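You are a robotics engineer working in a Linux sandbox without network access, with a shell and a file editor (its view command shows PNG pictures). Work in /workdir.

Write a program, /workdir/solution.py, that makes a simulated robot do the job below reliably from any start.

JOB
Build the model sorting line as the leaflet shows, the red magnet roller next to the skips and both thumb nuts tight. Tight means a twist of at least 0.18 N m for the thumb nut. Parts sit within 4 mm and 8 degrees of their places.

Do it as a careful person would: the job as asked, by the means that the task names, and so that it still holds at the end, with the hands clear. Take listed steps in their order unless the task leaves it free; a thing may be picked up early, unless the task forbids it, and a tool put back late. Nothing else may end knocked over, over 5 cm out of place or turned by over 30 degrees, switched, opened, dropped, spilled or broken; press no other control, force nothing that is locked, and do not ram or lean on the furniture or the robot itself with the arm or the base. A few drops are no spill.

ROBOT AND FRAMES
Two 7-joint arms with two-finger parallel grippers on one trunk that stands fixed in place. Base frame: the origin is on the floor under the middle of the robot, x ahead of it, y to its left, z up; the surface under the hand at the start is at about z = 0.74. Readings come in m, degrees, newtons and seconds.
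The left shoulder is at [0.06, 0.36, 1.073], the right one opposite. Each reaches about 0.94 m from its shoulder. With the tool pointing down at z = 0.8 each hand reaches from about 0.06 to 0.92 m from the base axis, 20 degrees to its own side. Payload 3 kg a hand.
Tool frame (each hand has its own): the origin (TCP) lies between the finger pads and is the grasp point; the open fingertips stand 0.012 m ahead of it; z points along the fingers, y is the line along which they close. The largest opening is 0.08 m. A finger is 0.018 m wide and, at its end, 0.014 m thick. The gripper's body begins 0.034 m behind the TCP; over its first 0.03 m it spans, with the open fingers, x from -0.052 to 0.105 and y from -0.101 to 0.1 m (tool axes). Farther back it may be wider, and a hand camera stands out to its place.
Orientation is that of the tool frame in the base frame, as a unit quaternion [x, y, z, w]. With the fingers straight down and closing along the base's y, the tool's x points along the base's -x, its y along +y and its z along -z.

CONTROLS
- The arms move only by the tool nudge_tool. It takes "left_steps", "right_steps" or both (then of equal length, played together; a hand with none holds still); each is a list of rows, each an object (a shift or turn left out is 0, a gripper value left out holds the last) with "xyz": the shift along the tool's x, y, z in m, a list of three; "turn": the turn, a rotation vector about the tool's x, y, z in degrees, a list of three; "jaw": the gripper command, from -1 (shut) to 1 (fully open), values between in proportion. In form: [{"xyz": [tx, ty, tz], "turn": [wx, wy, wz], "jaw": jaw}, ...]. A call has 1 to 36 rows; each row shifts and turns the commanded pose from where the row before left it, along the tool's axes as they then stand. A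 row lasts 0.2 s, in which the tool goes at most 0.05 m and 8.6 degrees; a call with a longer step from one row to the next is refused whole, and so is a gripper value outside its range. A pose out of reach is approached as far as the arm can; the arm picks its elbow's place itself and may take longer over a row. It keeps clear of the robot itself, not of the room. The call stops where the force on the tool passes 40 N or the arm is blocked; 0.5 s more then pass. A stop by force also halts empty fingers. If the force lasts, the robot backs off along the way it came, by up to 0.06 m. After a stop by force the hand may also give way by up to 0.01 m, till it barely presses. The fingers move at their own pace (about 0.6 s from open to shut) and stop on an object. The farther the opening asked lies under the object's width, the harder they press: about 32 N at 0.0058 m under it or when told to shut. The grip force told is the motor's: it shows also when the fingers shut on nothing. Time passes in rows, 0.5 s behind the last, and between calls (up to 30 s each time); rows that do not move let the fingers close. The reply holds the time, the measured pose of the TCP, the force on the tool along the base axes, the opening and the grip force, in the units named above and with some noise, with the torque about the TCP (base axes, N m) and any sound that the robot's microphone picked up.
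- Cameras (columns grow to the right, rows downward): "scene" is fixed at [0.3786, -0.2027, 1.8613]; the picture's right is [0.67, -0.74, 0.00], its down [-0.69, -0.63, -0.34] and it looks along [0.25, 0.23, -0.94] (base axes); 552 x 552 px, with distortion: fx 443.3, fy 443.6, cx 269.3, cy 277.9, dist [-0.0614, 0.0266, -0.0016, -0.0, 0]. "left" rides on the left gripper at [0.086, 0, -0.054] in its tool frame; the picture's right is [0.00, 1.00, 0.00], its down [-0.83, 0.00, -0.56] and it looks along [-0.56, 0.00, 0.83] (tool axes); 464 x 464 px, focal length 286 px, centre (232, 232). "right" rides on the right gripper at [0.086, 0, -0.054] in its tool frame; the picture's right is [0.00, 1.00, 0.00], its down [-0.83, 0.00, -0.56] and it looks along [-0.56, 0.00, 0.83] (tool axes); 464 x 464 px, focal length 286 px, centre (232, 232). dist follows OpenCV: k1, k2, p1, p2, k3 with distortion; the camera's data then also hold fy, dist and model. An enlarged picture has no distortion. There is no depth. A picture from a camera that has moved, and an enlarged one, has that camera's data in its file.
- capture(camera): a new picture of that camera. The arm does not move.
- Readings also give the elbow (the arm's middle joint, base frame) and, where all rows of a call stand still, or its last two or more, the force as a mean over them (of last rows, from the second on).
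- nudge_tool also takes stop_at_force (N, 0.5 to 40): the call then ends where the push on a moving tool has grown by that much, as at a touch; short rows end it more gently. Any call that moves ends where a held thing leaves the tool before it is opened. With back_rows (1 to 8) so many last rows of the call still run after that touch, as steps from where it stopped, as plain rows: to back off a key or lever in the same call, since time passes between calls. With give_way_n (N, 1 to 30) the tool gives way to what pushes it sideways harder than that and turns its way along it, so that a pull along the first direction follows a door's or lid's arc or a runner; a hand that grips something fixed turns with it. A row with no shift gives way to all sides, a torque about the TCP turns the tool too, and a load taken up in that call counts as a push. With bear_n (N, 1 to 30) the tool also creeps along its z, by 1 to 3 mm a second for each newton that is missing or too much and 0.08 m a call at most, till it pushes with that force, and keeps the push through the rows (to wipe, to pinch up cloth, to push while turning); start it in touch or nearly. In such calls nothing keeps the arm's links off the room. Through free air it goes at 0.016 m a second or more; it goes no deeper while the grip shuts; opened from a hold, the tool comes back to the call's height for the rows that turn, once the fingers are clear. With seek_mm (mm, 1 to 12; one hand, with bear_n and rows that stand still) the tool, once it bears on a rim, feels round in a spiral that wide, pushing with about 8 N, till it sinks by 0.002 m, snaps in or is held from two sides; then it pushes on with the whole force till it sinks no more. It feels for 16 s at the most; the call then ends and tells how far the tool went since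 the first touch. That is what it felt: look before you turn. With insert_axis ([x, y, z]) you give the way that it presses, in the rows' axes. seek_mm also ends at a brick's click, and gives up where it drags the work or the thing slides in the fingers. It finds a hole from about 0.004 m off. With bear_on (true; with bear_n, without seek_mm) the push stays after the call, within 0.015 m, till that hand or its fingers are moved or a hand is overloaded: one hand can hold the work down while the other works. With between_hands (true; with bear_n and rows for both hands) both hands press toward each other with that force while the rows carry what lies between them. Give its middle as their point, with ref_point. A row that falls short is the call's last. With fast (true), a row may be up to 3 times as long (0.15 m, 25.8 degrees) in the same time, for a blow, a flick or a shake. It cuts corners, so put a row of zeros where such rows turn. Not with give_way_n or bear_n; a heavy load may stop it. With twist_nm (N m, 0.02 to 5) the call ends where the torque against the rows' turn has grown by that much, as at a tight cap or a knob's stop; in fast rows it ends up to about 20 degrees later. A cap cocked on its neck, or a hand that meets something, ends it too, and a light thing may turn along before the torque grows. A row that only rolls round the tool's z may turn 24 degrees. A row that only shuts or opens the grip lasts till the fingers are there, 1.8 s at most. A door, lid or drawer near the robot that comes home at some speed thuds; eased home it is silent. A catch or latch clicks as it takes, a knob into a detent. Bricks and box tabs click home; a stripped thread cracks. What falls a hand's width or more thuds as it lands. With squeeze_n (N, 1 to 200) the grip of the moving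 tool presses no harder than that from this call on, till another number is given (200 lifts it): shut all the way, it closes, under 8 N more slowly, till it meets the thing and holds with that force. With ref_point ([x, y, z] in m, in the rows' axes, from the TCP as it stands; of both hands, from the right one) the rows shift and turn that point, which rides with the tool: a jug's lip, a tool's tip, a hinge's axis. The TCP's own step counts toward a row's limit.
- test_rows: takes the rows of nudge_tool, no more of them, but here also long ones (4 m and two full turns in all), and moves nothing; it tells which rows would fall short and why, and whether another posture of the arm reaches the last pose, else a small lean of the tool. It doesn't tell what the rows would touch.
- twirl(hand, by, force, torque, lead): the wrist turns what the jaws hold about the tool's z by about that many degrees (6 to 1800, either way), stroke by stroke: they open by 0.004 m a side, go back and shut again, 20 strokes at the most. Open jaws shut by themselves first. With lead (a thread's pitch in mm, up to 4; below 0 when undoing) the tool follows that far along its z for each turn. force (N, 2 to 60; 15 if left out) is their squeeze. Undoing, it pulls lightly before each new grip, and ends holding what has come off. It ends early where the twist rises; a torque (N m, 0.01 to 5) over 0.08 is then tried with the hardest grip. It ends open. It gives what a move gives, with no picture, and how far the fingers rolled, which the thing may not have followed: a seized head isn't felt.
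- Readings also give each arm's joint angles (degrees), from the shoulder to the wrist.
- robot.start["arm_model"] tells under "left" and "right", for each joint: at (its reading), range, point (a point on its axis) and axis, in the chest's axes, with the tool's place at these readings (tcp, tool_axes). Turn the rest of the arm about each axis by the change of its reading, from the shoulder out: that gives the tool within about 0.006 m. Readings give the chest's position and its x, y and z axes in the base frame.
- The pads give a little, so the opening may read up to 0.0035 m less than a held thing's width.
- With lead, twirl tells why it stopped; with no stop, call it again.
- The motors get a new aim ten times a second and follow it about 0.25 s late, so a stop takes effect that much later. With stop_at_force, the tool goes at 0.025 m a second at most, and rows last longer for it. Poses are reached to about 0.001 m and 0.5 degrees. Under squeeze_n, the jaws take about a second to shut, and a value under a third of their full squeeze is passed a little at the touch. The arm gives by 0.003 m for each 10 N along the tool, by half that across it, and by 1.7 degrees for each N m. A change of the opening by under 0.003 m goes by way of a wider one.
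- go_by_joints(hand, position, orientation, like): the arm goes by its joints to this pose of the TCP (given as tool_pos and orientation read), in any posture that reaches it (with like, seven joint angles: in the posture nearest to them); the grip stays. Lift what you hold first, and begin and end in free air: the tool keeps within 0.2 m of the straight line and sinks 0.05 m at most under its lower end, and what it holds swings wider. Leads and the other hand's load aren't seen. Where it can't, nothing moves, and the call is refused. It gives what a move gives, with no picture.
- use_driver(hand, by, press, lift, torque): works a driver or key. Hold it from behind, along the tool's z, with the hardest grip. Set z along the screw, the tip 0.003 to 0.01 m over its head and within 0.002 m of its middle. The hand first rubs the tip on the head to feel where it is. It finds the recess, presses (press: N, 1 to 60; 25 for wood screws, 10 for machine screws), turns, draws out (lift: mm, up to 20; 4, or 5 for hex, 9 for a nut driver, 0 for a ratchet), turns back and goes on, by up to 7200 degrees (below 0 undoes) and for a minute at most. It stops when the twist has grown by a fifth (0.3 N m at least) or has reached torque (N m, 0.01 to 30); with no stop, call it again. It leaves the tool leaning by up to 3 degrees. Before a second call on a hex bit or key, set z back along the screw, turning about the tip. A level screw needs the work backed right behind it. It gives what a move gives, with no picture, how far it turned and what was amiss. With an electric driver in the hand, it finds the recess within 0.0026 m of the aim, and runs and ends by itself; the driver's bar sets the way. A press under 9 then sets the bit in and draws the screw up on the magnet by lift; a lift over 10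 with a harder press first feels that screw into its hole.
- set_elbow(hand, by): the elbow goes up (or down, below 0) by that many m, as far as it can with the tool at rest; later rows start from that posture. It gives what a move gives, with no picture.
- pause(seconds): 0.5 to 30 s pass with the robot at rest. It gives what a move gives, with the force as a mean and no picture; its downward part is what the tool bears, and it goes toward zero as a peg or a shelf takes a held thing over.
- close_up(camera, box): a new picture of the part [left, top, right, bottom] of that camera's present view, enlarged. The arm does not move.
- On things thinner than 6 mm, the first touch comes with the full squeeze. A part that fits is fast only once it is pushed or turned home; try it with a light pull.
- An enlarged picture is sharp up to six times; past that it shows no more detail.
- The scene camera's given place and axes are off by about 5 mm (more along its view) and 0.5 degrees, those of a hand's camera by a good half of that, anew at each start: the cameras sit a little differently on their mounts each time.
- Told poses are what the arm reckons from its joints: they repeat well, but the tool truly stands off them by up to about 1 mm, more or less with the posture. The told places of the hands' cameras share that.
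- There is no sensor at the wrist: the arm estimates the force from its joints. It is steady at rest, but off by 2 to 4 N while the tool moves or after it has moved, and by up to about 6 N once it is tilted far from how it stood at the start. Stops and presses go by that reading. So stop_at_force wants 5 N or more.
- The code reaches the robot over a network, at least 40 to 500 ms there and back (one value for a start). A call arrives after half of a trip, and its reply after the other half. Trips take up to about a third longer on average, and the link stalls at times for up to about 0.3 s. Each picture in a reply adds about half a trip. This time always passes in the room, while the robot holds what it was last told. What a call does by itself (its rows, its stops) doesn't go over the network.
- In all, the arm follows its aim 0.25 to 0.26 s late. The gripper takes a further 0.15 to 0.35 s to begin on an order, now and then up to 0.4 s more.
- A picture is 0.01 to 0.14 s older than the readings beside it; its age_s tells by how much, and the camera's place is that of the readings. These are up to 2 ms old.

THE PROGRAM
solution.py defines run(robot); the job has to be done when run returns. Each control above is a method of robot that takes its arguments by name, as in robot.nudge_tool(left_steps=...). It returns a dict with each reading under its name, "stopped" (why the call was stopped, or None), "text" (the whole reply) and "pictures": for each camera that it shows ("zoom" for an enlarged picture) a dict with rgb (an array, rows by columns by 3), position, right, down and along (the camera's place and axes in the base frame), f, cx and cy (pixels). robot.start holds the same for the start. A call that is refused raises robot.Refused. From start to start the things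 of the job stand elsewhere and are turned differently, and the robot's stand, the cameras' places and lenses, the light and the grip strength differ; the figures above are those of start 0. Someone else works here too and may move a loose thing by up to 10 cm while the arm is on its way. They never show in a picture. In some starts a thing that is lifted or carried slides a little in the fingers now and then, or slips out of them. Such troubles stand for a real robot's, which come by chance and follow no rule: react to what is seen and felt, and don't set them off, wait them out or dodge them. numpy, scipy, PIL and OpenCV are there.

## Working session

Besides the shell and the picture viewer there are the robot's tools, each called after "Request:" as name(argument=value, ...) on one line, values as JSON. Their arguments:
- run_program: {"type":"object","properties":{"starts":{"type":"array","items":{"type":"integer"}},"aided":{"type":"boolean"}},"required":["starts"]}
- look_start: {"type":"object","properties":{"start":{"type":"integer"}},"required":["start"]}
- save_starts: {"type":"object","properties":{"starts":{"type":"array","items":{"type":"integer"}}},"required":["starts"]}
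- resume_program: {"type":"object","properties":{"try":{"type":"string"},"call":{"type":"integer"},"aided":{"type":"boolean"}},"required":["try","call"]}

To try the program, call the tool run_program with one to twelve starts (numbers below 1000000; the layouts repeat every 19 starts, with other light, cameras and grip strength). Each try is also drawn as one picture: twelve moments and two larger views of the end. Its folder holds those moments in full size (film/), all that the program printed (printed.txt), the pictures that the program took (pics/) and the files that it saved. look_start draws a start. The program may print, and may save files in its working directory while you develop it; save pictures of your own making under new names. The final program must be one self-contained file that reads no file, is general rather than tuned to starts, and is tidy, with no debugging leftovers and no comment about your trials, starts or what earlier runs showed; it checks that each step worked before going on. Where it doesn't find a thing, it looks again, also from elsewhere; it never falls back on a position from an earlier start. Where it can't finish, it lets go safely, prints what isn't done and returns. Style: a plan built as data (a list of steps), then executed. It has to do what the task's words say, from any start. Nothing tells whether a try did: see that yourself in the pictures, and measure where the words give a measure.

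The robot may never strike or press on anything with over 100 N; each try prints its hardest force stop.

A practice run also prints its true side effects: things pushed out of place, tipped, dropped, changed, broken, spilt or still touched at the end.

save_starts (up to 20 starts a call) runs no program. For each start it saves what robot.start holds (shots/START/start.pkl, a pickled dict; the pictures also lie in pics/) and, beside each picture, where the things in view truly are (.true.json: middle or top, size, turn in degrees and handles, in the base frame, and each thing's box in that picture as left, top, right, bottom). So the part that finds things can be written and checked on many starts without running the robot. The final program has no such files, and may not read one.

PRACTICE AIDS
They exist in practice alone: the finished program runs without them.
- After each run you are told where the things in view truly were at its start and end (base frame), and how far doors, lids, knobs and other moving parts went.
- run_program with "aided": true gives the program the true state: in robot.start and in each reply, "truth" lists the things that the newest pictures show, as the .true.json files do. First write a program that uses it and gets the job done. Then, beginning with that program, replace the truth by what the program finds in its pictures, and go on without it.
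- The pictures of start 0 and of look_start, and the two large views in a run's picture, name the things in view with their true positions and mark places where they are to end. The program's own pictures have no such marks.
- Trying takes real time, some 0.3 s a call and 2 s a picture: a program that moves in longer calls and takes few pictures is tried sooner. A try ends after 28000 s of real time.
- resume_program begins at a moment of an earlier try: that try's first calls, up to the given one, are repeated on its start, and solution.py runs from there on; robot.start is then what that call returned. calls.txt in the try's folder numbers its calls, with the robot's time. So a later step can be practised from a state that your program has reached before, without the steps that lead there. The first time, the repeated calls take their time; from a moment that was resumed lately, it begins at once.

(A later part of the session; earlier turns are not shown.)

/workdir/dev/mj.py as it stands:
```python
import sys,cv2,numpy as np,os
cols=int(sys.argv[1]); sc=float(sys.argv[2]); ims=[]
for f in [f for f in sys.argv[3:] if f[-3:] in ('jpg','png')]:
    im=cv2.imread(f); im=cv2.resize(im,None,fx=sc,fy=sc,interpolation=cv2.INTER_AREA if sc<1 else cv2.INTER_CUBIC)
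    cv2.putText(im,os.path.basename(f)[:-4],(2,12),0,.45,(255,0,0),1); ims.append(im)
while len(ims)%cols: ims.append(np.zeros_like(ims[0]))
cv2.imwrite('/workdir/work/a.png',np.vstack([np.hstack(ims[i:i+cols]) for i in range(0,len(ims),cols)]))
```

Request:
run_program(starts=[95,96,97,98,99,100,101,102,104,107,109,111])

```text
start 95: the program ran to its end; ended at 1327 s after 659 calls; force stops 0; side effects: none; picture: runs/029_start95/film.png
truly, at the start (base frame, m): side frame middle [0.722, 0.325, 0.779], turned -90.0 degrees; pillar middle [0.765, -0.26, 0.79], turned -90.0 degrees; green skip middle [0.68, -0.193, 0.768], turned 91.0 degrees; side frame middle [0.778, 0.325, 0.779], turned -90.0 degrees; pillar middle [0.765, -0.32, 0.79], turned -90.0 degrees; yellow skip middle [0.647, -0.358, 0.768], turned -176.0 degrees; roller middle [0.625, 0.405, 0.762], turned -90.0 degrees; roller middle [0.625, 0.325, 0.762], turned -90.0 degrees; roller middle [0.625, 0.285, 0.762], turned -90.0 degrees; roller middle [0.625, 0.245, 0.762], turned -90.0 degrees; magnet roller middle [0.625, 0.365, 0.762], turned -90.0 degrees; feed chute middle [0.758, 0.041, 0.798], turned 164.0 degrees; camera bridge middle [0.824, -0.392, 0.756], turned 5.0 degrees; thumb nut middle [0.574, -0.193, 0.756], turned 26.0 degrees; thumb nut middle [0.5, -0.279, 0.749], turned 27.0 degrees; sorting line base middle [0.6, 0.033, 0.809], turned -90.0 degrees
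truly, at the end (base frame, m): side frame middle [0.634, 0.039, 0.782], turned -90.0 degrees; pillar middle [0.656, 0.058, 0.806], turned -69.0 degrees; green skip middle [0.567, -0.094, 0.774], turned 90.0 degrees; side frame middle [0.566, 0.039, 0.782], turned -90.0 degrees; pillar middle [0.543, 0.057, 0.806], turned -81.0 degrees; yellow skip middle [0.633, -0.094, 0.774], turned -90.0 degrees; roller middle [0.599, 0.003, 0.802], turned -90.0 degrees; roller middle [0.6, 0.111, 0.802], turned -90.0 degrees; roller middle [0.602, 0.074, 0.802], turned -90.0 degrees; roller middle [0.601, 0.038, 0.802], turned -90.0 degrees; magnet roller middle [0.6, -0.034, 0.802], turned -90.0 degrees; feed chute middle [0.6, 0.159, 0.804], turned -90.0 degrees; camera bridge middle [0.6, 0.057, 0.859], turned -90.0 degrees; thumb nut middle [0.623, -0.016, 0.816], turned 41.0 degrees; thumb nut middle [0.656, 0.057, 0.871], turned 49.0 degrees; orange t-shirt middle [0.604, 0.607, 0.77], its own corners (two of the hem, then the upper outer ends) [[0.636, 0.618, 0.748], [0.61, 0.625, 0.741], [0.545, 0.693, 0.741], [0.631, 0.507, 0.742]], the middle of its top edge [0.56, 0.59, 0.742], 22% lying open
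Setback: the side frame slipped out of the fingers
Setback: the feed chute slipped out of the fingers
Setback: the feed chute could not go in as it was held
Setback: the feed chute could not go in as it was held
Setback: the thumb nut slipped out of the fingers
Stopped: no thumb nut is to be found
Not done: fit the thumb nut on the near stud
Not done: tighten the thumb nut on the far stud
Not done: tighten the thumb nut on the near stud

start 96: the program ran to its end; ended at 842 s after 342 calls; force stops 0; side effects: none; picture: runs/029_start96/film.png
truly, at the start (base frame, m): side frame middle [0.722, 0.375, 0.779], turned -90.0 degrees; pillar middle [0.765, -0.21, 0.79], turned -90.0 degrees; green skip middle [0.68, -0.135, 0.768], turned -90.0 degrees; side frame middle [0.778, 0.375, 0.779], turned -90.0 degrees; pillar middle [0.765, -0.27, 0.79], turned -90.0 degrees; yellow skip middle [0.68, -0.21, 0.768], turned -90.0 degrees; roller middle [0.625, 0.454, 0.762], turned -90.0 degrees; roller middle [0.625, 0.374, 0.762], turned -90.0 degrees; roller middle [0.625, 0.334, 0.762], turned -90.0 degrees; roller middle [0.625, 0.294, 0.762], turned -90.0 degrees; magnet roller middle [0.625, 0.414, 0.762], turned -90.0 degrees; feed chute middle [0.602, -0.136, 0.798], turned 70.0 degrees; camera bridge middle [0.832, -0.294, 0.755], turned -173.0 degrees; thumb nut middle [0.513, -0.178, 0.756], turned -88.0 degrees; thumb nut middle [0.61, -0.237, 0.756], turned 32.0 degrees; red napkin middle [0.634, -0.45, 0.752], its own corners [[0.665, -0.477, 0.741], [0.621, -0.524, 0.761], [0.582, -0.486, 0.752], [0.709, -0.37, 0.741]], 33% lying open
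truly, at the end (base frame, m): side frame middle [0.635, 0.09, 0.782], turned -90.0 degrees; pillar middle [0.765, -0.21, 0.79], turned -90.0 degrees; green skip middle [0.68, -0.135, 0.768], turned -90.0 degrees; side frame middle [0.564, 0.09, 0.782], turned -90.0 degrees; pillar middle [0.765, -0.27, 0.79], turned -90.0 degrees; yellow skip middle [0.68, -0.21, 0.768], turned -90.0 degrees; roller middle [0.625, 0.454, 0.762], turned -90.0 degrees; roller middle [0.625, 0.374, 0.762], turned -90.0 degrees; roller middle [0.625, 0.334, 0.762], turned -90.0 degrees; roller middle [0.625, 0.294, 0.762], turned -90.0 degrees; magnet roller middle [0.604, 0.125, 0.802], turned -90.0 degrees; feed chute middle [0.602, -0.136, 0.798], turned 70.0 degrees; camera bridge middle [0.832, -0.294, 0.755], turned -173.0 degrees; thumb nut middle [0.513, -0.178, 0.756], turned -88.0 degrees; thumb nut middle [0.61, -0.237, 0.756], turned 32.0 degrees; orange t-shirt middle [0.604, 0.657, 0.77], its own corners (two of the hem, then the upper outer ends) [[0.636, 0.668, 0.748], [0.61, 0.675, 0.741], [0.546, 0.743, 0.741], [0.631, 0.557, 0.742]], the middle of its top edge [0.56, 0.64, 0.742], 22% lying open
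Setback: the side frame slipped out of the fingers
Setback: the red magnet roller slipped out of the fingers
Stopped: no red magnet roller is to be found
Not done: fit the red magnet roller in notch 1 from the skips
Not done: fit the black roller in notch 2 from the skips
Not done: fit the black roller in notch 3 from the skips
Not done: fit the black roller in notch 4 from the skips
Not done: fit the black roller in notch 5 from the skips
Not done: fit the yellow skip in the far pocket
Not done: fit the green skip in the near pocket
Not done: fit the feed chute in the square pocket
Not done: fit the pillar over the far stud
Not done: fit the pillar over the near stud
Not done: fit the camera bridge on the pillars
Not done: fit the thumb nut on the far stud
Not done: fit the thumb nut on the near stud
Not done: tighten the thumb nut on the far stud
Not done: tighten the thumb nut on the near stud

start 97: the program ran to its end; ended at 470 s after 208 calls; force stops 0; side effects: none; picture: runs/029_start97/film.png
truly, at the start (base frame, m): side frame middle [0.772, 0.275, 0.779], turned -90.0 degrees; pillar middle [0.815, -0.31, 0.79], turned -90.0 degrees; green skip middle [0.73, -0.235, 0.768], turned -90.0 degrees; side frame middle [0.828, 0.275, 0.779], turned -90.0 degrees; pillar middle [0.815, -0.37, 0.79], turned -90.0 degrees; yellow skip middle [0.708, -0.31, 0.768], turned -61.0 degrees; roller middle [0.675, 0.355, 0.762], turned -90.0 degrees; roller middle [0.675, 0.275, 0.762], turned -90.0 degrees; roller middle [0.675, 0.235, 0.762], turned -90.0 degrees; roller middle [0.675, 0.195, 0.762], turned -90.0 degrees; magnet roller middle [0.675, 0.315, 0.762], turned -90.0 degrees; feed chute middle [0.905, -0.325, 0.79], turned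 -85.0 degrees; camera bridge middle [0.601, -0.386, 0.764], turned -95.0 degrees; thumb nut middle [0.561, -0.214, 0.756], turned -144.0 degrees; thumb nut middle [0.613, -0.333, 0.756], turned 58.0 degrees; sorting line base middle [0.65, -0.017, 0.809], turned -90.0 degrees
truly, at the end (base frame, m): side frame middle [0.616, -0.011, 0.782], turned -90.0 degrees; pillar middle [0.815, -0.31, 0.79], turned -90.0 degrees; green skip middle [0.73, -0.235, 0.768], turned -90.0 degrees; side frame middle [0.684, -0.011, 0.782], turned -90.0 degrees; pillar middle [0.815, -0.37, 0.79], turned -90.0 degrees; yellow skip middle [0.708, -0.31, 0.768], turned -61.0 degrees; roller middle [0.666, 0.149, 0.758], turned 90.0 degrees; roller middle [0.652, 0.026, 0.802], turned -90.0 degrees; roller middle [0.65, -0.011, 0.802], turned -90.0 degrees; roller middle [0.65, -0.047, 0.802], turned -91.0 degrees; magnet roller middle [0.65, -0.083, 0.802], turned -90.0 degrees; feed chute middle [0.905, -0.325, 0.79], turned -85.0 degrees; camera bridge middle [0.601, -0.386, 0.764], turned -95.0 degrees; thumb nut middle [0.561, -0.214, 0.756], turned -144.0 degrees; thumb nut middle [0.613, -0.333, 0.756], turned 58.0 degrees; orange t-shirt middle [0.654, 0.557, 0.77], its own corners (two of the hem, then the upper outer ends) [[0.686, 0.568, 0.748], [0.66, 0.575, 0.741], [0.596, 0.643, 0.741], [0.681, 0.457, 0.742]], the middle of its top edge [0.61, 0.54, 0.742], 22% lying open
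Setback: the black roller slipped out of the fingers
Setback: no black roller can be taken as it was seen to lie
Setback: no black roller can be taken as it was seen to lie
Setback: no black roller can be taken as it was seen to lie
Setback: no black roller can be taken as it was seen to lie
Setback: no black roller can be taken as it was seen to lie
Setback: no black roller can be taken as it was seen to lie
Setback: no black roller can be taken as it was seen to lie
Setback: no black roller can be taken as it was seen to lie
Setback: no black roller can be taken as it was seen to lie
Setback: no black roller can be taken as it was seen to lie
Stopped: no black roller can be taken as it was seen to lie
Not done: fit the black roller in notch 5 from the skips
Not done: fit the yellow skip in the far pocket
Not done: fit the green skip in the near pocket
Not done: fit the feed chute in the square pocket
Not done: fit the pillar over the far stud
Not done: fit the pillar over the near stud
Not done: fit the camera bridge on the pillars
Not done: fit the thumb nut on the far stud
Not done: fit the thumb nut on the near stud
Not done: tighten the thumb nut on the far stud
Not done: tighten the thumb nut on the near stud

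start 98: the program ran to its end; ended at 1326 s after 522 calls; force stops 0; side effects: line side1 was dropped, not set down; line chute was dropped, not set down; picture: runs/029_start98/film.png
truly, at the start (base frame, m): side frame middle [0.722, 0.325, 0.779], turned -90.0 degrees; pillar middle [0.765, -0.26, 0.79], turned -90.0 degrees; green skip middle [0.721, -0.109, 0.768], turned -155.0 degrees; side frame middle [0.778, 0.325, 0.779], turned -90.0 degrees; pillar middle [0.765, -0.32, 0.79], turned -90.0 degrees; yellow skip middle [0.662, -0.206, 0.768], turned 50.0 degrees; roller middle [0.625, 0.405, 0.762], turned -90.0 degrees; roller middle [0.625, 0.325, 0.762], turned -90.0 degrees; roller middle [0.625, 0.285, 0.762], turned -90.0 degrees; roller middle [0.625, 0.245, 0.762], turned -90.0 degrees; magnet roller middle [0.625, 0.365, 0.762], turned -90.0 degrees; feed chute middle [0.761, -0.386, 0.79], turned -98.0 degrees; camera bridge middle [0.496, -0.203, 0.757], turned 150.0 degrees; thumb nut middle [0.6, -0.185, 0.756], turned -90.0 degrees; thumb nut middle [0.6, -0.255, 0.756], turned -90.0 degrees; sorting line base middle [0.6, 0.033, 0.809], turned -90.0 degrees
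truly, at the end (base frame, m): side frame middle [0.634, 0.039, 0.782], turned -90.0 degrees; pillar middle [0.544, 0.057, 0.806], turned -67.0 degrees; green skip middle [0.568, -0.093, 0.774], turned 91.0 degrees; side frame middle [0.566, 0.039, 0.782], turned -90.0 degrees; pillar middle [0.656, 0.058, 0.806], turned -67.0 degrees; yellow skip middle [0.634, -0.092, 0.774], turned 90.0 degrees; roller middle [0.6, 0.002, 0.802], turned -90.0 degrees; roller middle [0.599, 0.111, 0.802], turned -89.0 degrees; roller middle [0.601, 0.074, 0.802], turned -90.0 degrees; roller middle [0.601, 0.038, 0.802], turned -90.0 degrees; magnet roller middle [0.6, -0.033, 0.802], turned -90.0 degrees; feed chute middle [0.599, 0.159, 0.804], turned -89.0 degrees; camera bridge middle [0.6, 0.057, 0.859], turned 90.0 degrees; thumb nut middle [0.544, 0.057, 0.865], turned 175.0 degrees; thumb nut middle [0.656, 0.058, 0.865], turned -138.0 degrees; orange t-shirt middle [0.604, 0.607, 0.77], its own corners (two of the hem, then the upper outer ends) [[0.636, 0.618, 0.748], [0.61, 0.625, 0.741], [0.545, 0.693, 0.741], [0.631, 0.507, 0.742]], the middle of its top edge [0.56, 0.59, 0.742], 22% lying open
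Setback: the side frame slipped out of the fingers
Setback: the side frame slipped out of the fingers
Setback: the yellow skip is not where it was
Setback: the green skip slipped out of the fingers
Setback: the green skip is not where it was
Setback: the feed chute slipped out of the fingers
Setback: the pillar slipped out of the fingers
Setback: the thumb nut slipped out of the fingers

start 99: the program ran to its end; ended at 502 s after 306 calls; force stops 0; side effects: none; picture: runs/029_start99/film.png
truly, at the start (base frame, m): side frame middle [0.772, 0.275, 0.779], turned -90.0 degrees; pillar middle [0.815, -0.31, 0.79], turned -90.0 degrees; green skip middle [0.73, -0.235, 0.768], turned -90.0 degrees; side frame middle [0.828, 0.275, 0.779], turned -90.0 degrees; pillar middle [0.815, -0.37, 0.79], turned -90.0 degrees; yellow skip middle [0.75, -0.328, 0.768], turned -95.0 degrees; roller middle [0.675, 0.354, 0.762], turned -90.0 degrees; roller middle [0.675, 0.274, 0.762], turned -90.0 degrees; roller middle [0.675, 0.234, 0.762], turned -90.0 degrees; roller middle [0.675, 0.194, 0.762], turned -90.0 degrees; magnet roller middle [0.675, 0.314, 0.762], turned -90.0 degrees; feed chute middle [0.83, -0.12, 0.798], turned -78.0 degrees; camera bridge middle [0.593, -0.336, 0.763], turned 13.0 degrees; thumb nut middle [0.65, -0.235, 0.756], turned -90.0 degrees; thumb nut middle [0.65, -0.305, 0.756], turned -90.0 degrees; sorting line base middle [0.65, -0.017, 0.809], turned -90.0 degrees
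truly, at the end (base frame, m): side frame middle [0.616, -0.011, 0.782], turned -90.0 degrees; pillar middle [0.815, -0.31, 0.79], turned -90.0 degrees; green skip middle [0.618, -0.143, 0.774], turned -90.0 degrees; side frame middle [0.684, -0.011, 0.782], turned -90.0 degrees; pillar middle [0.815, -0.37, 0.79], turned -90.0 degrees; yellow skip middle [0.683, -0.144, 0.774], turned 90.0 degrees; roller middle [0.651, -0.047, 0.802], turned -90.0 degrees; roller middle [0.651, 0.061, 0.802], turned -90.0 degrees; roller middle [0.649, 0.025, 0.802], turned -90.0 degrees; roller middle [0.651, -0.012, 0.802], turned -90.0 degrees; magnet roller middle [0.649, -0.083, 0.802], turned -90.0 degrees; feed chute middle [0.767, 0.043, 0.776], turned -102.0 degrees; camera bridge middle [0.593, -0.336, 0.763], turned 13.0 degrees; thumb nut middle [0.65, -0.235, 0.756], turned -90.0 degrees; thumb nut middle [0.65, -0.305, 0.756], turned -90.0 degrees; orange t-shirt middle [0.654, 0.557, 0.77], its own corners (two of the hem, then the upper outer ends) [[0.686, 0.568, 0.748], [0.66, 0.575, 0.741], [0.596, 0.643, 0.741], [0.681, 0.457, 0.742]], the middle of its top edge [0.61, 0.54, 0.742], 22% lying open
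Setback: the side frame slipped out of the fingers
Setback: the green skip slipped out of the fingers
Setback: the feed chute slipped out of the fingers
Setback: no feed chute can be taken as it was seen to lie
Setback: no feed chute can be taken as it was seen to lie
Setback: no feed chute can be taken as it was seen to lie
Setback: no feed chute can be taken as it was seen to lie
Setback: no feed chute can be taken as it was seen to lie
Setback: no feed chute can be taken as it was seen to lie
Setback: no feed chute can be taken as it was seen to lie
Setback: no feed chute can be taken as it was seen to lie
Setback: no feed chute can be taken as it was seen to lie
Stopped: no feed chute can be taken as it was seen to lie
Not done: fit the feed chute in the square pocket
Not done: fit the pillar over the far stud
Not done: fit the pillar over the near stud
Not done: fit the camera bridge on the pillars
Not done: fit the thumb nut on the far stud
Not done: fit the thumb nut on the near stud
Not done: tighten the thumb nut on the far stud
Not done: tighten the thumb nut on the near stud

start 100: the program ran to its end; ended at 833 s after 373 calls; force stops 0; side effects: none; picture: runs/029_start100/film.png
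truly, at the start (base frame, m): side frame middle [0.722, 0.275, 0.779], turned -90.0 degrees; pillar middle [0.765, -0.31, 0.79], turned -90.0 degrees; green skip middle [0.68, -0.235, 0.768], turned -90.0 degrees; side frame middle [0.778, 0.275, 0.779], turned -90.0 degrees; pillar middle [0.765, -0.37, 0.79], turned -90.0 degrees; yellow skip middle [0.68, -0.31, 0.768], turned -90.0 degrees; roller middle [0.625, 0.355, 0.762], turned -90.0 degrees; roller middle [0.625, 0.275, 0.762], turned -90.0 degrees; roller middle [0.625, 0.235, 0.762], turned -90.0 degrees; roller middle [0.625, 0.195, 0.762], turned -90.0 degrees; magnet roller middle [0.625, 0.315, 0.762], turned -90.0 degrees; feed chute middle [0.842, -0.31, 0.79], turned -171.0 degrees; camera bridge middle [0.645, -0.377, 0.767], turned -90.0 degrees; thumb nut middle [0.543, -0.225, 0.756], turned -151.0 degrees; thumb nut middle [0.541, -0.288, 0.756], turned -35.0 degrees; sorting line base middle [0.6, -0.017, 0.809], turned -90.0 degrees
truly, at the end (base frame, m): side frame middle [0.566, -0.01, 0.782], turned -90.0 degrees; pillar middle [0.765, -0.31, 0.79], turned -90.0 degrees; green skip middle [0.68, -0.235, 0.768], turned -90.0 degrees; side frame middle [0.634, -0.01, 0.782], turned -90.0 degrees; pillar middle [0.765, -0.37, 0.79], turned -90.0 degrees; yellow skip middle [0.68, -0.31, 0.768], turned -90.0 degrees; roller middle [0.625, 0.355, 0.762], turned -90.0 degrees; roller middle [0.625, 0.275, 0.762], turned -90.0 degrees; roller middle [0.625, 0.235, 0.762], turned -90.0 degrees; roller middle [0.625, 0.195, 0.762], turned -90.0 degrees; magnet roller middle [0.599, -0.046, 0.802], turned -90.0 degrees; feed chute middle [0.842, -0.31, 0.79], turned -171.0 degrees;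 camera bridge middle [0.645, -0.377, 0.767], turned -90.0 degrees; thumb nut middle [0.543, -0.225, 0.756], turned -151.0 degrees; thumb nut middle [0.541, -0.288, 0.756], turned -35.0 degrees; orange t-shirt middle [0.604, 0.557, 0.77], its own corners (two of the hem, then the upper outer ends) [[0.636, 0.568, 0.748], [0.61, 0.575, 0.741], [0.546, 0.643, 0.741], [0.631, 0.457, 0.742]], the middle of its top edge [0.56, 0.54, 0.742], 22% lying open
Setback: the red magnet roller slipped out of the fingers
Setback: the red magnet roller is not where it was
Setback: the red magnet roller is not where it was
Stopped: no red magnet roller is to be found
Not done: fit the red magnet roller in notch 1 from the skips
Not done: fit the black roller in notch 2 from the skips
Not done: fit the black roller in notch 3 from the skips
Not done: fit the black roller in notch 4 from the skips
Not done: fit the black roller in notch 5 from the skips
Not done: fit the yellow skip in the far pocket
Not done: fit the green skip in the near pocket
Not done: fit the feed chute in the square pocket
Not done: fit the pillar over the far stud
Not done: fit the pillar over the near stud
Not done: fit the camera bridge on the pillars
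Not done: fit the thumb nut on the far stud
Not done: fit the thumb nut on the near stud
Not done: tighten the thumb nut on the far stud
Not done: tighten the thumb nut on the near stud

start 101: the program ran to its end; ended at 562 s after 236 calls; force stops 0; side effects: none; picture: runs/029_start101/film.png
truly, at the start (base frame, m): side frame middle [0.722, 0.225, 0.779], turned -90.0 degrees; pillar middle [0.765, -0.36, 0.79], turned -90.0 degrees; green skip middle [0.68, -0.285, 0.768], turned -90.0 degrees; side frame middle [0.778, 0.225, 0.779], turned -90.0 degrees; pillar middle [0.765, -0.42, 0.79], turned -90.0 degrees; yellow skip middle [0.641, -0.366, 0.768], turned 10.0 degrees; roller middle [0.625, 0.304, 0.762], turned -90.0 degrees; roller middle [0.625, 0.224, 0.762], turned -90.0 degrees; roller middle [0.625, 0.184, 0.762], turned -90.0 degrees; roller middle [0.625, 0.144, 0.762], turned -90.0 degrees; magnet roller middle [0.625, 0.264, 0.762], turned -90.0 degrees; feed chute middle [0.835, -0.446, 0.79], turned 6.0 degrees; camera bridge middle [0.645, -0.427, 0.767], turned -90.0 degrees; thumb nut middle [0.546, -0.336, 0.756], turned -14.0 degrees; thumb nut middle [0.524, -0.396, 0.756], turned -20.0 degrees; sorting line base middle [0.6, -0.067, 0.809], turned -90.0 degrees
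truly, at the end (base frame, m): side frame middle [0.566, -0.062, 0.782], turned -90.0 degrees; pillar middle [0.765, -0.36, 0.79], turned -90.0 degrees; green skip middle [0.68, -0.285, 0.768], turned -90.0 degrees; side frame middle [0.634, -0.062, 0.782], turned -90.0 degrees; pillar middle [0.765, -0.42, 0.79], turned -90.0 degrees; yellow skip middle [0.641, -0.366, 0.768], turned 10.0 degrees; roller middle [0.6, -0.098, 0.802], turned -90.0 degrees; roller middle [0.601, -0.026, 0.802], turned -90.0 degrees; roller middle [0.6, -0.062, 0.802], turned -90.0 degrees; roller middle [0.613, 0.056, 0.773], turned -88.0 degrees; magnet roller middle [0.6, -0.133, 0.802], turned -90.0 degrees; feed chute middle [0.835, -0.446, 0.79], turned 6.0 degrees; camera bridge middle [0.645, -0.427, 0.767], turned -90.0 degrees; thumb nut middle [0.546, -0.336, 0.756], turned -14.0 degrees; thumb nut middle [0.524, -0.396, 0.756], turned -20.0 degrees; orange t-shirt middle [0.604, 0.507, 0.77], its own corners (two of the hem, then the upper outer ends) [[0.636, 0.518, 0.748], [0.61, 0.525, 0.741], [0.546, 0.593, 0.741], [0.631, 0.407, 0.742]], the middle of its top edge [0.56, 0.49, 0.742], 22% lying open
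Setback: the side frame slipped out of the fingers
Setback: the black roller slipped out of the fingers
Setback: there is no room to take the black roller
Setback: no black roller can be taken as it was seen to lie
Setback: no black roller can be taken as it was seen to lie
Setback: there is no room to take the black roller
Setback: no black roller can be taken as it was seen to lie
Setback: no black roller can be taken as it was seen to lie
Setback: there is no room to take the black roller
Setback: no black roller can be taken as it was seen to lie
Setback: no black roller can be taken as it was seen to lie
Setback: no black roller can be taken as it was seen to lie
Stopped: no black roller can be taken as it was seen to lie
Not done: fit the black roller in notch 5 from the skips
Not done: fit the yellow skip in the far pocket
Not done: fit the green skip in the near pocket
Not done: fit the feed chute in the square pocket
Not done: fit the pillar over the far stud
Not done: fit the pillar over the near stud
Not done: fit the camera bridge on the pillars
Not done: fit the thumb nut on the far stud
Not done: fit the thumb nut on the near stud
Not done: tighten the thumb nut on the far stud
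Not done: tighten the thumb nut on the near stud

start 102: the program ran to its end; ended at 1205 s after 452 calls; force stops 0; side effects: none; picture: runs/029_start102/film.png
truly, at the start (base frame, m): side frame middle [0.722, 0.325, 0.779], turned -90.0 degrees; pillar middle [0.765, -0.26, 0.79], turned -90.0 degrees; green skip middle [0.68, -0.185, 0.768], turned -90.0 degrees; side frame middle [0.778, 0.325, 0.779], turned -90.0 degrees; pillar middle [0.765, -0.32, 0.79], turned -90.0 degrees; yellow skip middle [0.665, -0.261, 0.768], turned 46.0 degrees; roller middle [0.625, 0.404, 0.762], turned -90.0 degrees; roller middle [0.625, 0.324, 0.762], turned -90.0 degrees; roller middle [0.625, 0.284, 0.762], turned -90.0 degrees; roller middle [0.625, 0.244, 0.762], turned -90.0 degrees; magnet roller middle [0.625, 0.364, 0.762], turned -90.0 degrees; feed chute middle [0.729, -0.091, 0.798], turned -31.0 degrees; camera bridge middle [0.802, -0.409, 0.755], turned -112.0 degrees; thumb nut middle [0.517, -0.161, 0.756], turned 97.0 degrees; sorting line base middle [0.6, 0.033, 0.809], turned -90.0 degrees; sorting line board middle [0.66, 0.04, 0.753], turned -90.0 degrees
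truly, at the end (base frame, m): side frame middle [0.565, 0.038, 0.782], turned -90.0 degrees; pillar middle [0.656, 0.057, 0.806], turned -74.0 degrees; green skip middle [0.567, -0.094, 0.774], turned -90.0 degrees; side frame middle [0.633, 0.039, 0.782], turned -90.0 degrees; pillar middle [0.543, 0.057, 0.806], turned -63.0 degrees; yellow skip middle [0.632, -0.093, 0.774], turned 90.0 degrees; roller middle [0.6, 0.002, 0.802], turned -90.0 degrees; roller middle [0.6, 0.111, 0.802], turned -90.0 degrees; roller middle [0.6, 0.074, 0.802], turned -90.0 degrees; roller middle [0.6, 0.039, 0.802], turned -90.0 degrees; magnet roller middle [0.6, -0.033, 0.802], turned -90.0 degrees; feed chute middle [0.599, 0.159, 0.804], turned -90.0 degrees; camera bridge middle [0.599, 0.056, 0.859], turned -90.0 degrees; thumb nut middle [0.543, 0.057, 0.865], turned 54.0 degrees; thumb nut middle [0.655, 0.057, 0.865], turned -121.0 degrees; orange t-shirt middle [0.604, 0.607, 0.77], its own corners (two of the hem, then the upper outer ends) [[0.636, 0.618, 0.748], [0.61, 0.625, 0.741], [0.546, 0.693, 0.741], [0.631, 0.507, 0.742]], the middle of its top edge [0.56, 0.59, 0.742], 22% lying open
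truly, parts that move: recycling station waste flap turns from 0 (shut) to 70 (open) degrees: -0 at the start, -0 to -0 on the way, -0 at the end
Setback: the side frame slipped out of the fingers
Setback: the camera bridge slipped out of the fingers
Setback: the thumb nut slipped out of the fingers

start 104: the program ran to its end; ended at 434 s after 129 calls; force stops 0; side effects: none; picture: runs/029_start104/film.png
truly, at the start (base frame, m): side frame middle [0.772, 0.325, 0.779], turned -90.0 degrees; pillar middle [0.815, -0.26, 0.79], turned -90.0 degrees; green skip middle [0.712, -0.186, 0.768], turned -112.0 degrees; side frame middle [0.828, 0.325, 0.779], turned -90.0 degrees; pillar middle [0.815, -0.32, 0.79], turned -90.0 degrees; yellow skip middle [0.73, -0.26, 0.768], turned -90.0 degrees; roller middle [0.675, 0.405, 0.762], turned -90.0 degrees; roller middle [0.675, 0.325, 0.762], turned -90.0 degrees; roller middle [0.675, 0.285, 0.762], turned -90.0 degrees; roller middle [0.675, 0.245, 0.762], turned -90.0 degrees; magnet roller middle [0.675, 0.365, 0.762], turned -90.0 degrees; feed chute middle [0.903, -0.262, 0.79], turned 121.0 degrees; camera bridge middle [0.695, -0.327, 0.767], turned -90.0 degrees; thumb nut middle [0.585, -0.156, 0.756], turned 61.0 degrees; thumb nut middle [0.574, -0.212, 0.756], turned 159.0 degrees; orange t-shirt middle [0.654, 0.607, 0.77], its own corners (two of the hem, then the upper outer ends) [[0.686, 0.618, 0.748], [0.66, 0.625, 0.741], [0.595, 0.693, 0.741], [0.681, 0.507, 0.742]], the middle of its top edge [0.61, 0.59, 0.742], 22% lying open
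truly, at the end (base frame, m): side frame middle [0.616, 0.041, 0.782], turned -90.0 degrees; pillar middle [0.815, -0.26, 0.79], turned -90.0 degrees; green skip middle [0.712, -0.186, 0.768], turned -112.0 degrees; side frame middle [0.684, 0.04, 0.782], turned -90.0 degrees; pillar middle [0.815, -0.32, 0.79], turned -90.0 degrees; yellow skip middle [0.73, -0.26, 0.768], turned -90.0 degrees; roller middle [0.675, 0.404, 0.762], turned -90.0 degrees; roller middle [0.675, 0.325, 0.762], turned -90.0 degrees; roller middle [0.675, 0.286, 0.762], turned -90.0 degrees; roller middle [0.675, 0.244, 0.762], turned -90.0 degrees; magnet roller middle [0.672, 0.304, 0.773], turned -92.0 degrees; feed chute middle [0.903, -0.262, 0.79], turned 121.0 degrees; camera bridge middle [0.695, -0.327, 0.767], turned -90.0 degrees; thumb nut middle [0.585, -0.156, 0.756], turned 61.0 degrees; thumb nut middle [0.574, -0.212, 0.756], turned 159.0 degrees; orange t-shirt middle [0.654, 0.607, 0.77], its own corners (two of the hem, then the upper outer ends) [[0.686, 0.618, 0.748], [0.66, 0.625, 0.741], [0.595, 0.693, 0.741], [0.681, 0.507, 0.742]], the middle of its top edge [0.61, 0.59, 0.742], 22% lying open
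Setback: the red magnet roller slipped out of the fingers
Setback: no red magnet roller can be taken as it was seen to lie
Setback: no red magnet roller can be taken as it was seen to lie
Setback: no red magnet roller can be taken as it was seen to lie
Setback: no red magnet roller can be taken as it was seen to lie
Setback: no red magnet roller can be taken as it was seen to lie
Setback: no red magnet roller can be taken as it was seen to lie
Setback: no red magnet roller can be taken as it was seen to lie
Setback: no red magnet roller can be taken as it was seen to lie
Setback: no red magnet roller can be taken as it was seen to lie
Stopped: no red magnet roller can be taken as it was seen to lie
Not done: fit the red magnet roller in notch 1 from the skips
Not done: fit the black roller in notch 2 from the skips
Not done: fit the black roller in notch 3 from the skips
Not done: fit the black roller in notch 4 from the skips
Not done: fit the black roller in notch 5 from the skips
Not done: fit the yellow skip in the far pocket
Not done: fit the green skip in the near pocket
Not done: fit the feed chute in the square pocket
Not done: fit the pillar over the far stud
Not done: fit the pillar over the near stud
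Not done: fit the camera bridge on the pillars
Not done: fit the thumb nut on the far stud
Not done: fit the thumb nut on the near stud
Not done: tighten the thumb nut on the far stud
Not done: tighten the thumb nut on the near stud

start 107: the program ran to its end; ended at 1932 s after 815 calls; force stops 0; side effects: none; picture: runs/029_start107/film.png
truly, at the start (base frame, m): side frame middle [0.722, 0.375, 0.779], turned -90.0 degrees; pillar middle [0.765, -0.21, 0.79], turned -90.0 degrees; green skip middle [0.674, -0.119, 0.768], turned -77.0 degrees; side frame middle [0.778, 0.375, 0.779], turned -90.0 degrees; pillar middle [0.765, -0.27, 0.79], turned -90.0 degrees; yellow skip middle [0.65, -0.239, 0.768], turned -107.0 degrees; roller middle [0.625, 0.454, 0.762], turned -90.0 degrees; roller middle [0.625, 0.374, 0.762], turned -90.0 degrees; roller middle [0.625, 0.334, 0.762], turned -90.0 degrees; roller middle [0.625, 0.294, 0.762], turned -90.0 degrees; magnet roller middle [0.625, 0.414, 0.762], turned -90.0 degrees; feed chute middle [0.739, 0.036, 0.798], turned 25.0 degrees; camera bridge middle [0.664, -0.346, 0.753], turned -85.0 degrees; thumb nut middle [0.53, -0.13, 0.756], turned -161.0 degrees; thumb nut middle [0.526, -0.23, 0.756], turned -153.0 degrees; sorting line base middle [0.6, 0.083, 0.809], turned -90.0 degrees
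truly, at the end (base frame, m): side frame middle [0.634, 0.089, 0.782], turned 90.0 degrees; pillar middle [0.656, 0.108, 0.806], turned -75.0 degrees; green skip middle [0.568, -0.043, 0.774], turned -90.0 degrees; side frame middle [0.566, 0.088, 0.782], turned -90.0 degrees; pillar middle [0.603, 0.109, 0.821], turned 4.0 degrees; yellow skip middle [0.634, -0.043, 0.774], turned -90.0 degrees; roller middle [0.6, 0.053, 0.802], turned -90.0 degrees; roller middle [0.6, 0.161, 0.802], turned -90.0 degrees; roller middle [0.6, 0.125, 0.802], turned -90.0 degrees; roller middle [0.6, 0.088, 0.802], turned -90.0 degrees; magnet roller middle [0.6, 0.017, 0.802], turned -90.0 degrees; feed chute middle [0.6, 0.209, 0.804], turned -89.0 degrees; camera bridge middle [0.664, -0.346, 0.753], turned -85.0 degrees; thumb nut middle [0.53, -0.13, 0.756], turned -161.0 degrees; thumb nut middle [0.526, -0.23, 0.756], turned -153.0 degrees; orange t-shirt middle [0.604, 0.657, 0.77], its own corners (two of the hem, then the upper outer ends) [[0.636, 0.668, 0.748], [0.61, 0.675, 0.741], [0.546, 0.743, 0.741], [0.631, 0.557, 0.742]], the middle of its top edge [0.56, 0.64, 0.742], 22% lying open
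Setback: the side frame is not seen in the far slot
Setback: the yellow skip slipped out of the fingers
Setback: the pillar slipped out of the fingers
Setback: the pillar slipped out of the fingers
Setback: the pillar is not where it was
Setback: the pillar is not where it was
Setback: the pillar is not where it was
Stopped: no pillar is to be found
Not done: fit the pillar over the near stud
Not done: fit the camera bridge on the pillars
Not done: fit the thumb nut on the far stud
Not done: fit the thumb nut on the near stud
Not done: tighten the thumb nut on the far stud
Not done: tighten the thumb nut on the near stud

start 109: the program ran to its end; ended at 2019 s after 855 calls; force stops 2, the hardest at 40 N; side effects: none; picture: runs/029_start109/film.png
truly, at the start (base frame, m): side frame middle [0.722, 0.325, 0.779], turned -90.0 degrees; pillar middle [0.765, -0.26, 0.79], turned -90.0 degrees; green skip middle [0.666, -0.177, 0.768], turned -32.0 degrees; side frame middle [0.778, 0.325, 0.779], turned -90.0 degrees; pillar middle [0.765, -0.32, 0.79], turned -90.0 degrees; yellow skip middle [0.68, -0.26, 0.768], turned -90.0 degrees; roller middle [0.625, 0.404, 0.762], turned -90.0 degrees; roller middle [0.625, 0.324, 0.762], turned -90.0 degrees; roller middle [0.625, 0.284, 0.762], turned -90.0 degrees; roller middle [0.625, 0.244, 0.762], turned -90.0 degrees; magnet roller middle [0.625, 0.364, 0.762], turned -90.0 degrees; feed chute middle [0.75, 0.013, 0.798], turned -132.0 degrees; camera bridge middle [0.816, -0.376, 0.755], turned -81.0 degrees; thumb nut middle [0.562, -0.174, 0.756], turned 175.0 degrees; thumb nut middle [0.523, -0.305, 0.756], turned 140.0 degrees; orange t-shirt middle [0.604, 0.607, 0.77],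 its own corners (two of the hem, then the upper outer ends) [[0.636, 0.618, 0.748], [0.61, 0.625, 0.741], [0.546, 0.693, 0.741], [0.631, 0.507, 0.742]], the middle of its top edge [0.56, 0.59, 0.742], 22% lying open
truly, at the end (base frame, m): side frame middle [0.635, 0.04, 0.782], turned -90.0 degrees; pillar middle [0.545, 0.058, 0.806], turned -81.0 degrees; green skip middle [0.567, -0.093, 0.774], turned 90.0 degrees; side frame middle [0.566, 0.04, 0.782], turned -90.0 degrees; pillar middle [0.656, 0.057, 0.806], turned -71.0 degrees; yellow skip middle [0.633, -0.093, 0.774], turned -90.0 degrees; roller middle [0.601, 0.004, 0.802], turned -90.0 degrees; roller middle [0.601, 0.113, 0.802], turned -90.0 degrees; roller middle [0.601, 0.075, 0.802], turned -90.0 degrees; roller middle [0.601, 0.04, 0.802], turned -90.0 degrees; magnet roller middle [0.599, -0.032, 0.802], turned -90.0 degrees; feed chute middle [0.601, 0.16, 0.804], turned -90.0 degrees; camera bridge middle [0.601, 0.058, 0.859], turned -90.0 degrees; thumb nut middle [0.544, 0.058, 0.865], turned 174.0 degrees; thumb nut middle [0.656, 0.057, 0.865], turned 116.0 degrees; orange t-shirt middle [0.604, 0.607, 0.77], its own corners (two of the hem, then the upper outer ends) [[0.636, 0.618, 0.748], [0.61, 0.625, 0.741], [0.546, 0.693, 0.741], [0.631, 0.507, 0.742]], the middle of its top edge [0.56, 0.59, 0.742], 22% lying open
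truly, parts that move: recycling station waste flap turns from 0 (shut) to 70 (open) degrees: -0 at the start, -0 to -0 on the way, -0 at the end
Setback: the side frame slipped out of the fingers
Setback: the fingers did not close on the part
Setback: the fingers did not close on the part
Setback: there is no room to take the side frame
Setback: the side frame could not go in as it was held
Setback: the side frame could not go in as it was held
Setback: the side frame is not seen in the near slot
Setback: the side frame is not seen in the near slot
Setback: the yellow skip slipped out of the fingers
Setback: the yellow skip is not where it was
Setback: the yellow skip is not where it was
Setback: the camera bridge slipped out of the fingers
Setback: the camera bridge could not go in as it was held
Setback: the thumb nut slipped out of the fingers

start 111: the program ran to its end; ended at 1312 s after 529 calls; force stops 0; side effects: none; picture: runs/029_start111/film.png
truly, at the start (base frame, m): side frame middle [0.772, 0.375, 0.779], turned -90.0 degrees; pillar middle [0.815, -0.21, 0.79], turned -90.0 degrees; green skip middle [0.77, -0.038, 0.768], turned 172.0 degrees; side frame middle [0.828, 0.375, 0.779], turned -90.0 degrees; pillar middle [0.815, -0.27, 0.79], turned -90.0 degrees; yellow skip middle [0.73, -0.21, 0.768], turned -90.0 degrees; roller middle [0.675, 0.455, 0.762], turned -90.0 degrees; roller middle [0.675, 0.375, 0.762], turned -90.0 degrees; roller middle [0.675, 0.335, 0.762], turned -90.0 degrees; roller middle [0.675, 0.295, 0.762], turned -90.0 degrees; magnet roller middle [0.675, 0.415, 0.762], turned -90.0 degrees; feed chute middle [0.882, -0.267, 0.79], turned -109.0 degrees; camera bridge middle [0.717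, -0.296, 0.767], turned 70.0 degrees; thumb nut middle [0.618, -0.13, 0.756], turned 149.0 degrees; thumb nut middle [0.669, -0.208, 0.756], turned -90.0 degrees; sorting line base middle [0.65, 0.083, 0.809], turned -90.0 degrees
truly, at the end (base frame, m): side frame middle [0.683, 0.089, 0.782], turned -90.0 degrees; pillar middle [0.706, 0.107, 0.806], turned -74.0 degrees; green skip middle [0.617, -0.044, 0.774], turned -90.0 degrees; side frame middle [0.615, 0.089, 0.782], turned -90.0 degrees; pillar middle [0.594, 0.107, 0.806], turned -79.0 degrees; yellow skip middle [0.683, -0.043, 0.774], turned -90.0 degrees; roller middle [0.649, 0.053, 0.802], turned -90.0 degrees; roller middle [0.649, 0.161, 0.802], turned -90.0 degrees; roller middle [0.649, 0.124, 0.802], turned -90.0 degrees; roller middle [0.649, 0.088, 0.802], turned -90.0 degrees; magnet roller middle [0.649, 0.016, 0.802], turned -90.0 degrees; feed chute middle [0.649, 0.209, 0.804], turned -90.0 degrees; camera bridge middle [0.65, 0.106, 0.859], turned 90.0 degrees; thumb nut middle [0.593, 0.107, 0.865], turned 112.0 degrees; thumb nut middle [0.705, 0.107, 0.865], turned -129.0 degrees; orange t-shirt middle [0.654, 0.657, 0.77], its own corners (two of the hem, then the upper outer ends) [[0.686, 0.668, 0.748], [0.66, 0.675, 0.741], [0.595, 0.743, 0.741], [0.681, 0.557, 0.742]], the middle of its top edge [0.61, 0.64, 0.742], 22% lying open
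Setback: the side frame slipped out of the fingers
Setback: the green skip slipped out of the fingers
Setback: the camera bridge slipped out of the fingers
Setback: the camera bridge is not seen in the fingers
Setback: the camera bridge is not seen in the fingers
Setback: the thumb nut slipped out of the fingers
Setback: the thumb nut is not where it was
```

```bash
cd /workdir; for s in 97 99 101 104; do echo == $s; grep -A9 "FORCED" runs/029_start$s/log.txt | tail -10 | cut -c1-220; done; python3 dev/mj.py 4 1 $(for s in 97 99 101 104; do ls runs/029_start$s/dbg/*_examine.jpg | tail -1; done) $(for s in 97 99 101 104; do ls runs/029_start$s/pics/*.png | grep -v zoom | tail -1; done); ls runs/029_start97/pics | tail -4
```

```text
== 97
[106] FORCED DROP black roller over [ 13.76 199.71 135.88]
[107] SETBACK the black roller slipped out of the fingers
[110] scan left 0.3s 2 pics +black roller [ 16.1  165.04  -4.93] tilt 0
[110] TAKE left black roller [ 25.47 211.07  -3.08] grasp [6.  0.  3.5] x [-1.  0.  0.] z [ 0.  0. -1.] cost 1.7 cpu 33 real 331 sim 184.8
[113] examine black roller off [0.18 0.16 0.62] 0.4 support 0.98
[116]   glide off [0.04 0.39 0.49] [-0.23  0.1  -0.13] dF [-0.2 -0.5  0.3] 
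[120] held black roller change(tool) [ 0.01  0.    0.07  0.03 -0.24 -0.17] support 0.92 opening 0.0184
[123] held black roller change(tool) [-0.09 -0.    0.05 -0.    0.04  0.04] support 0.86 opening 0.0184
[124] base [ 0.2  -0.23  0.16 -0.02  0.19  0.19] support 0.82
[127]   move 2 calls off [-0.18 -0.07 -0.3 ] [-0.24 -0.16 -0.33]
== 99
[273] FORCED DROP feed chute over [ 14.92 109.27 220.03]
[274] SETBACK the feed chute slipped out of the fingers
[278] scan left 2.2s 2 pics +feed chute [116.89  60.36  12.77] tilt 94
[278] >> roundabout {}
[278] << roundabout False 0.6s
[281] examine feed chute off [-0.28 -0.12 -0.2 ] 0.4 support 0.98
[281] SETBACK no feed chute can be taken as it was seen to lie
[281] >> roundabout {}
[281] << roundabout False 0.7s
[284] examine feed chute off [ 0.09 -0.13 -0.2 ] 0.1 support 0.98
== 101
[154] FORCED DROP black roller over [  3.34  83.87 134.08]
[155] SETBACK the black roller slipped out of the fingers
[158] examine black roller off [-0.    2.15  0.13] 0.8 support 0.08
[161] scan left 0.4s 2 pics +black roller [ 11.69 122.37  13.34] tilt 6
[161] TAKE left black roller [ 25.64 250.96  -1.73] grasp [-6.   0.   3.5] x [-1.  0.  0.] z [ 0.  0. -1.] cost 2.0 cpu 47 real 484 sim 268.7
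[164] examine black roller off [-0.06  0.21  0.19] 0.3 support 0.99
[167]   glide off [ 0.03 -0.43  0.08] [ 0.23 -0.01  0.02] dF [-0.2  0.9  1.3] 
[171] held black roller change(tool) [-0.07  0.05  0.31 -0.02 -0.04  0.05] support 0.92 opening 0.0188
[174] held black roller change(tool) [ 0.09  0.02 -0.11 -0.04  0.1   0.03] support 0.91 opening 0.0188
[175] base [ 0.3  -1.52 -0.05 -0.09  0.17 -0.05] support 0.75
== 104
[89] FORCED DROP red magnet roller over [ 16.95 219.44 134.8 ]
[90] SETBACK the red magnet roller slipped out of the fingers
[93] scan left 0.6s 2 pics 
[94] examine red magnet roller off [ 0.9  -0.74  0.41] 0.6 support 0.07
[98] scan left 0.5s 2 pics 
[101] scan left 0.6s 2 pics +red magnet roller [ 22.72 271.21   3.06] tilt 6
[101] >> roundabout {}
[101] << roundabout False 5.1s
[104] examine red magnet roller off [-1.25  0.41  4.93] 0.2 support 0.99
[104] SETBACK no red magnet roller can be taken as it was seen to lie
244_left.json
244_left.png
245_zoom.json
245_zoom.png
```

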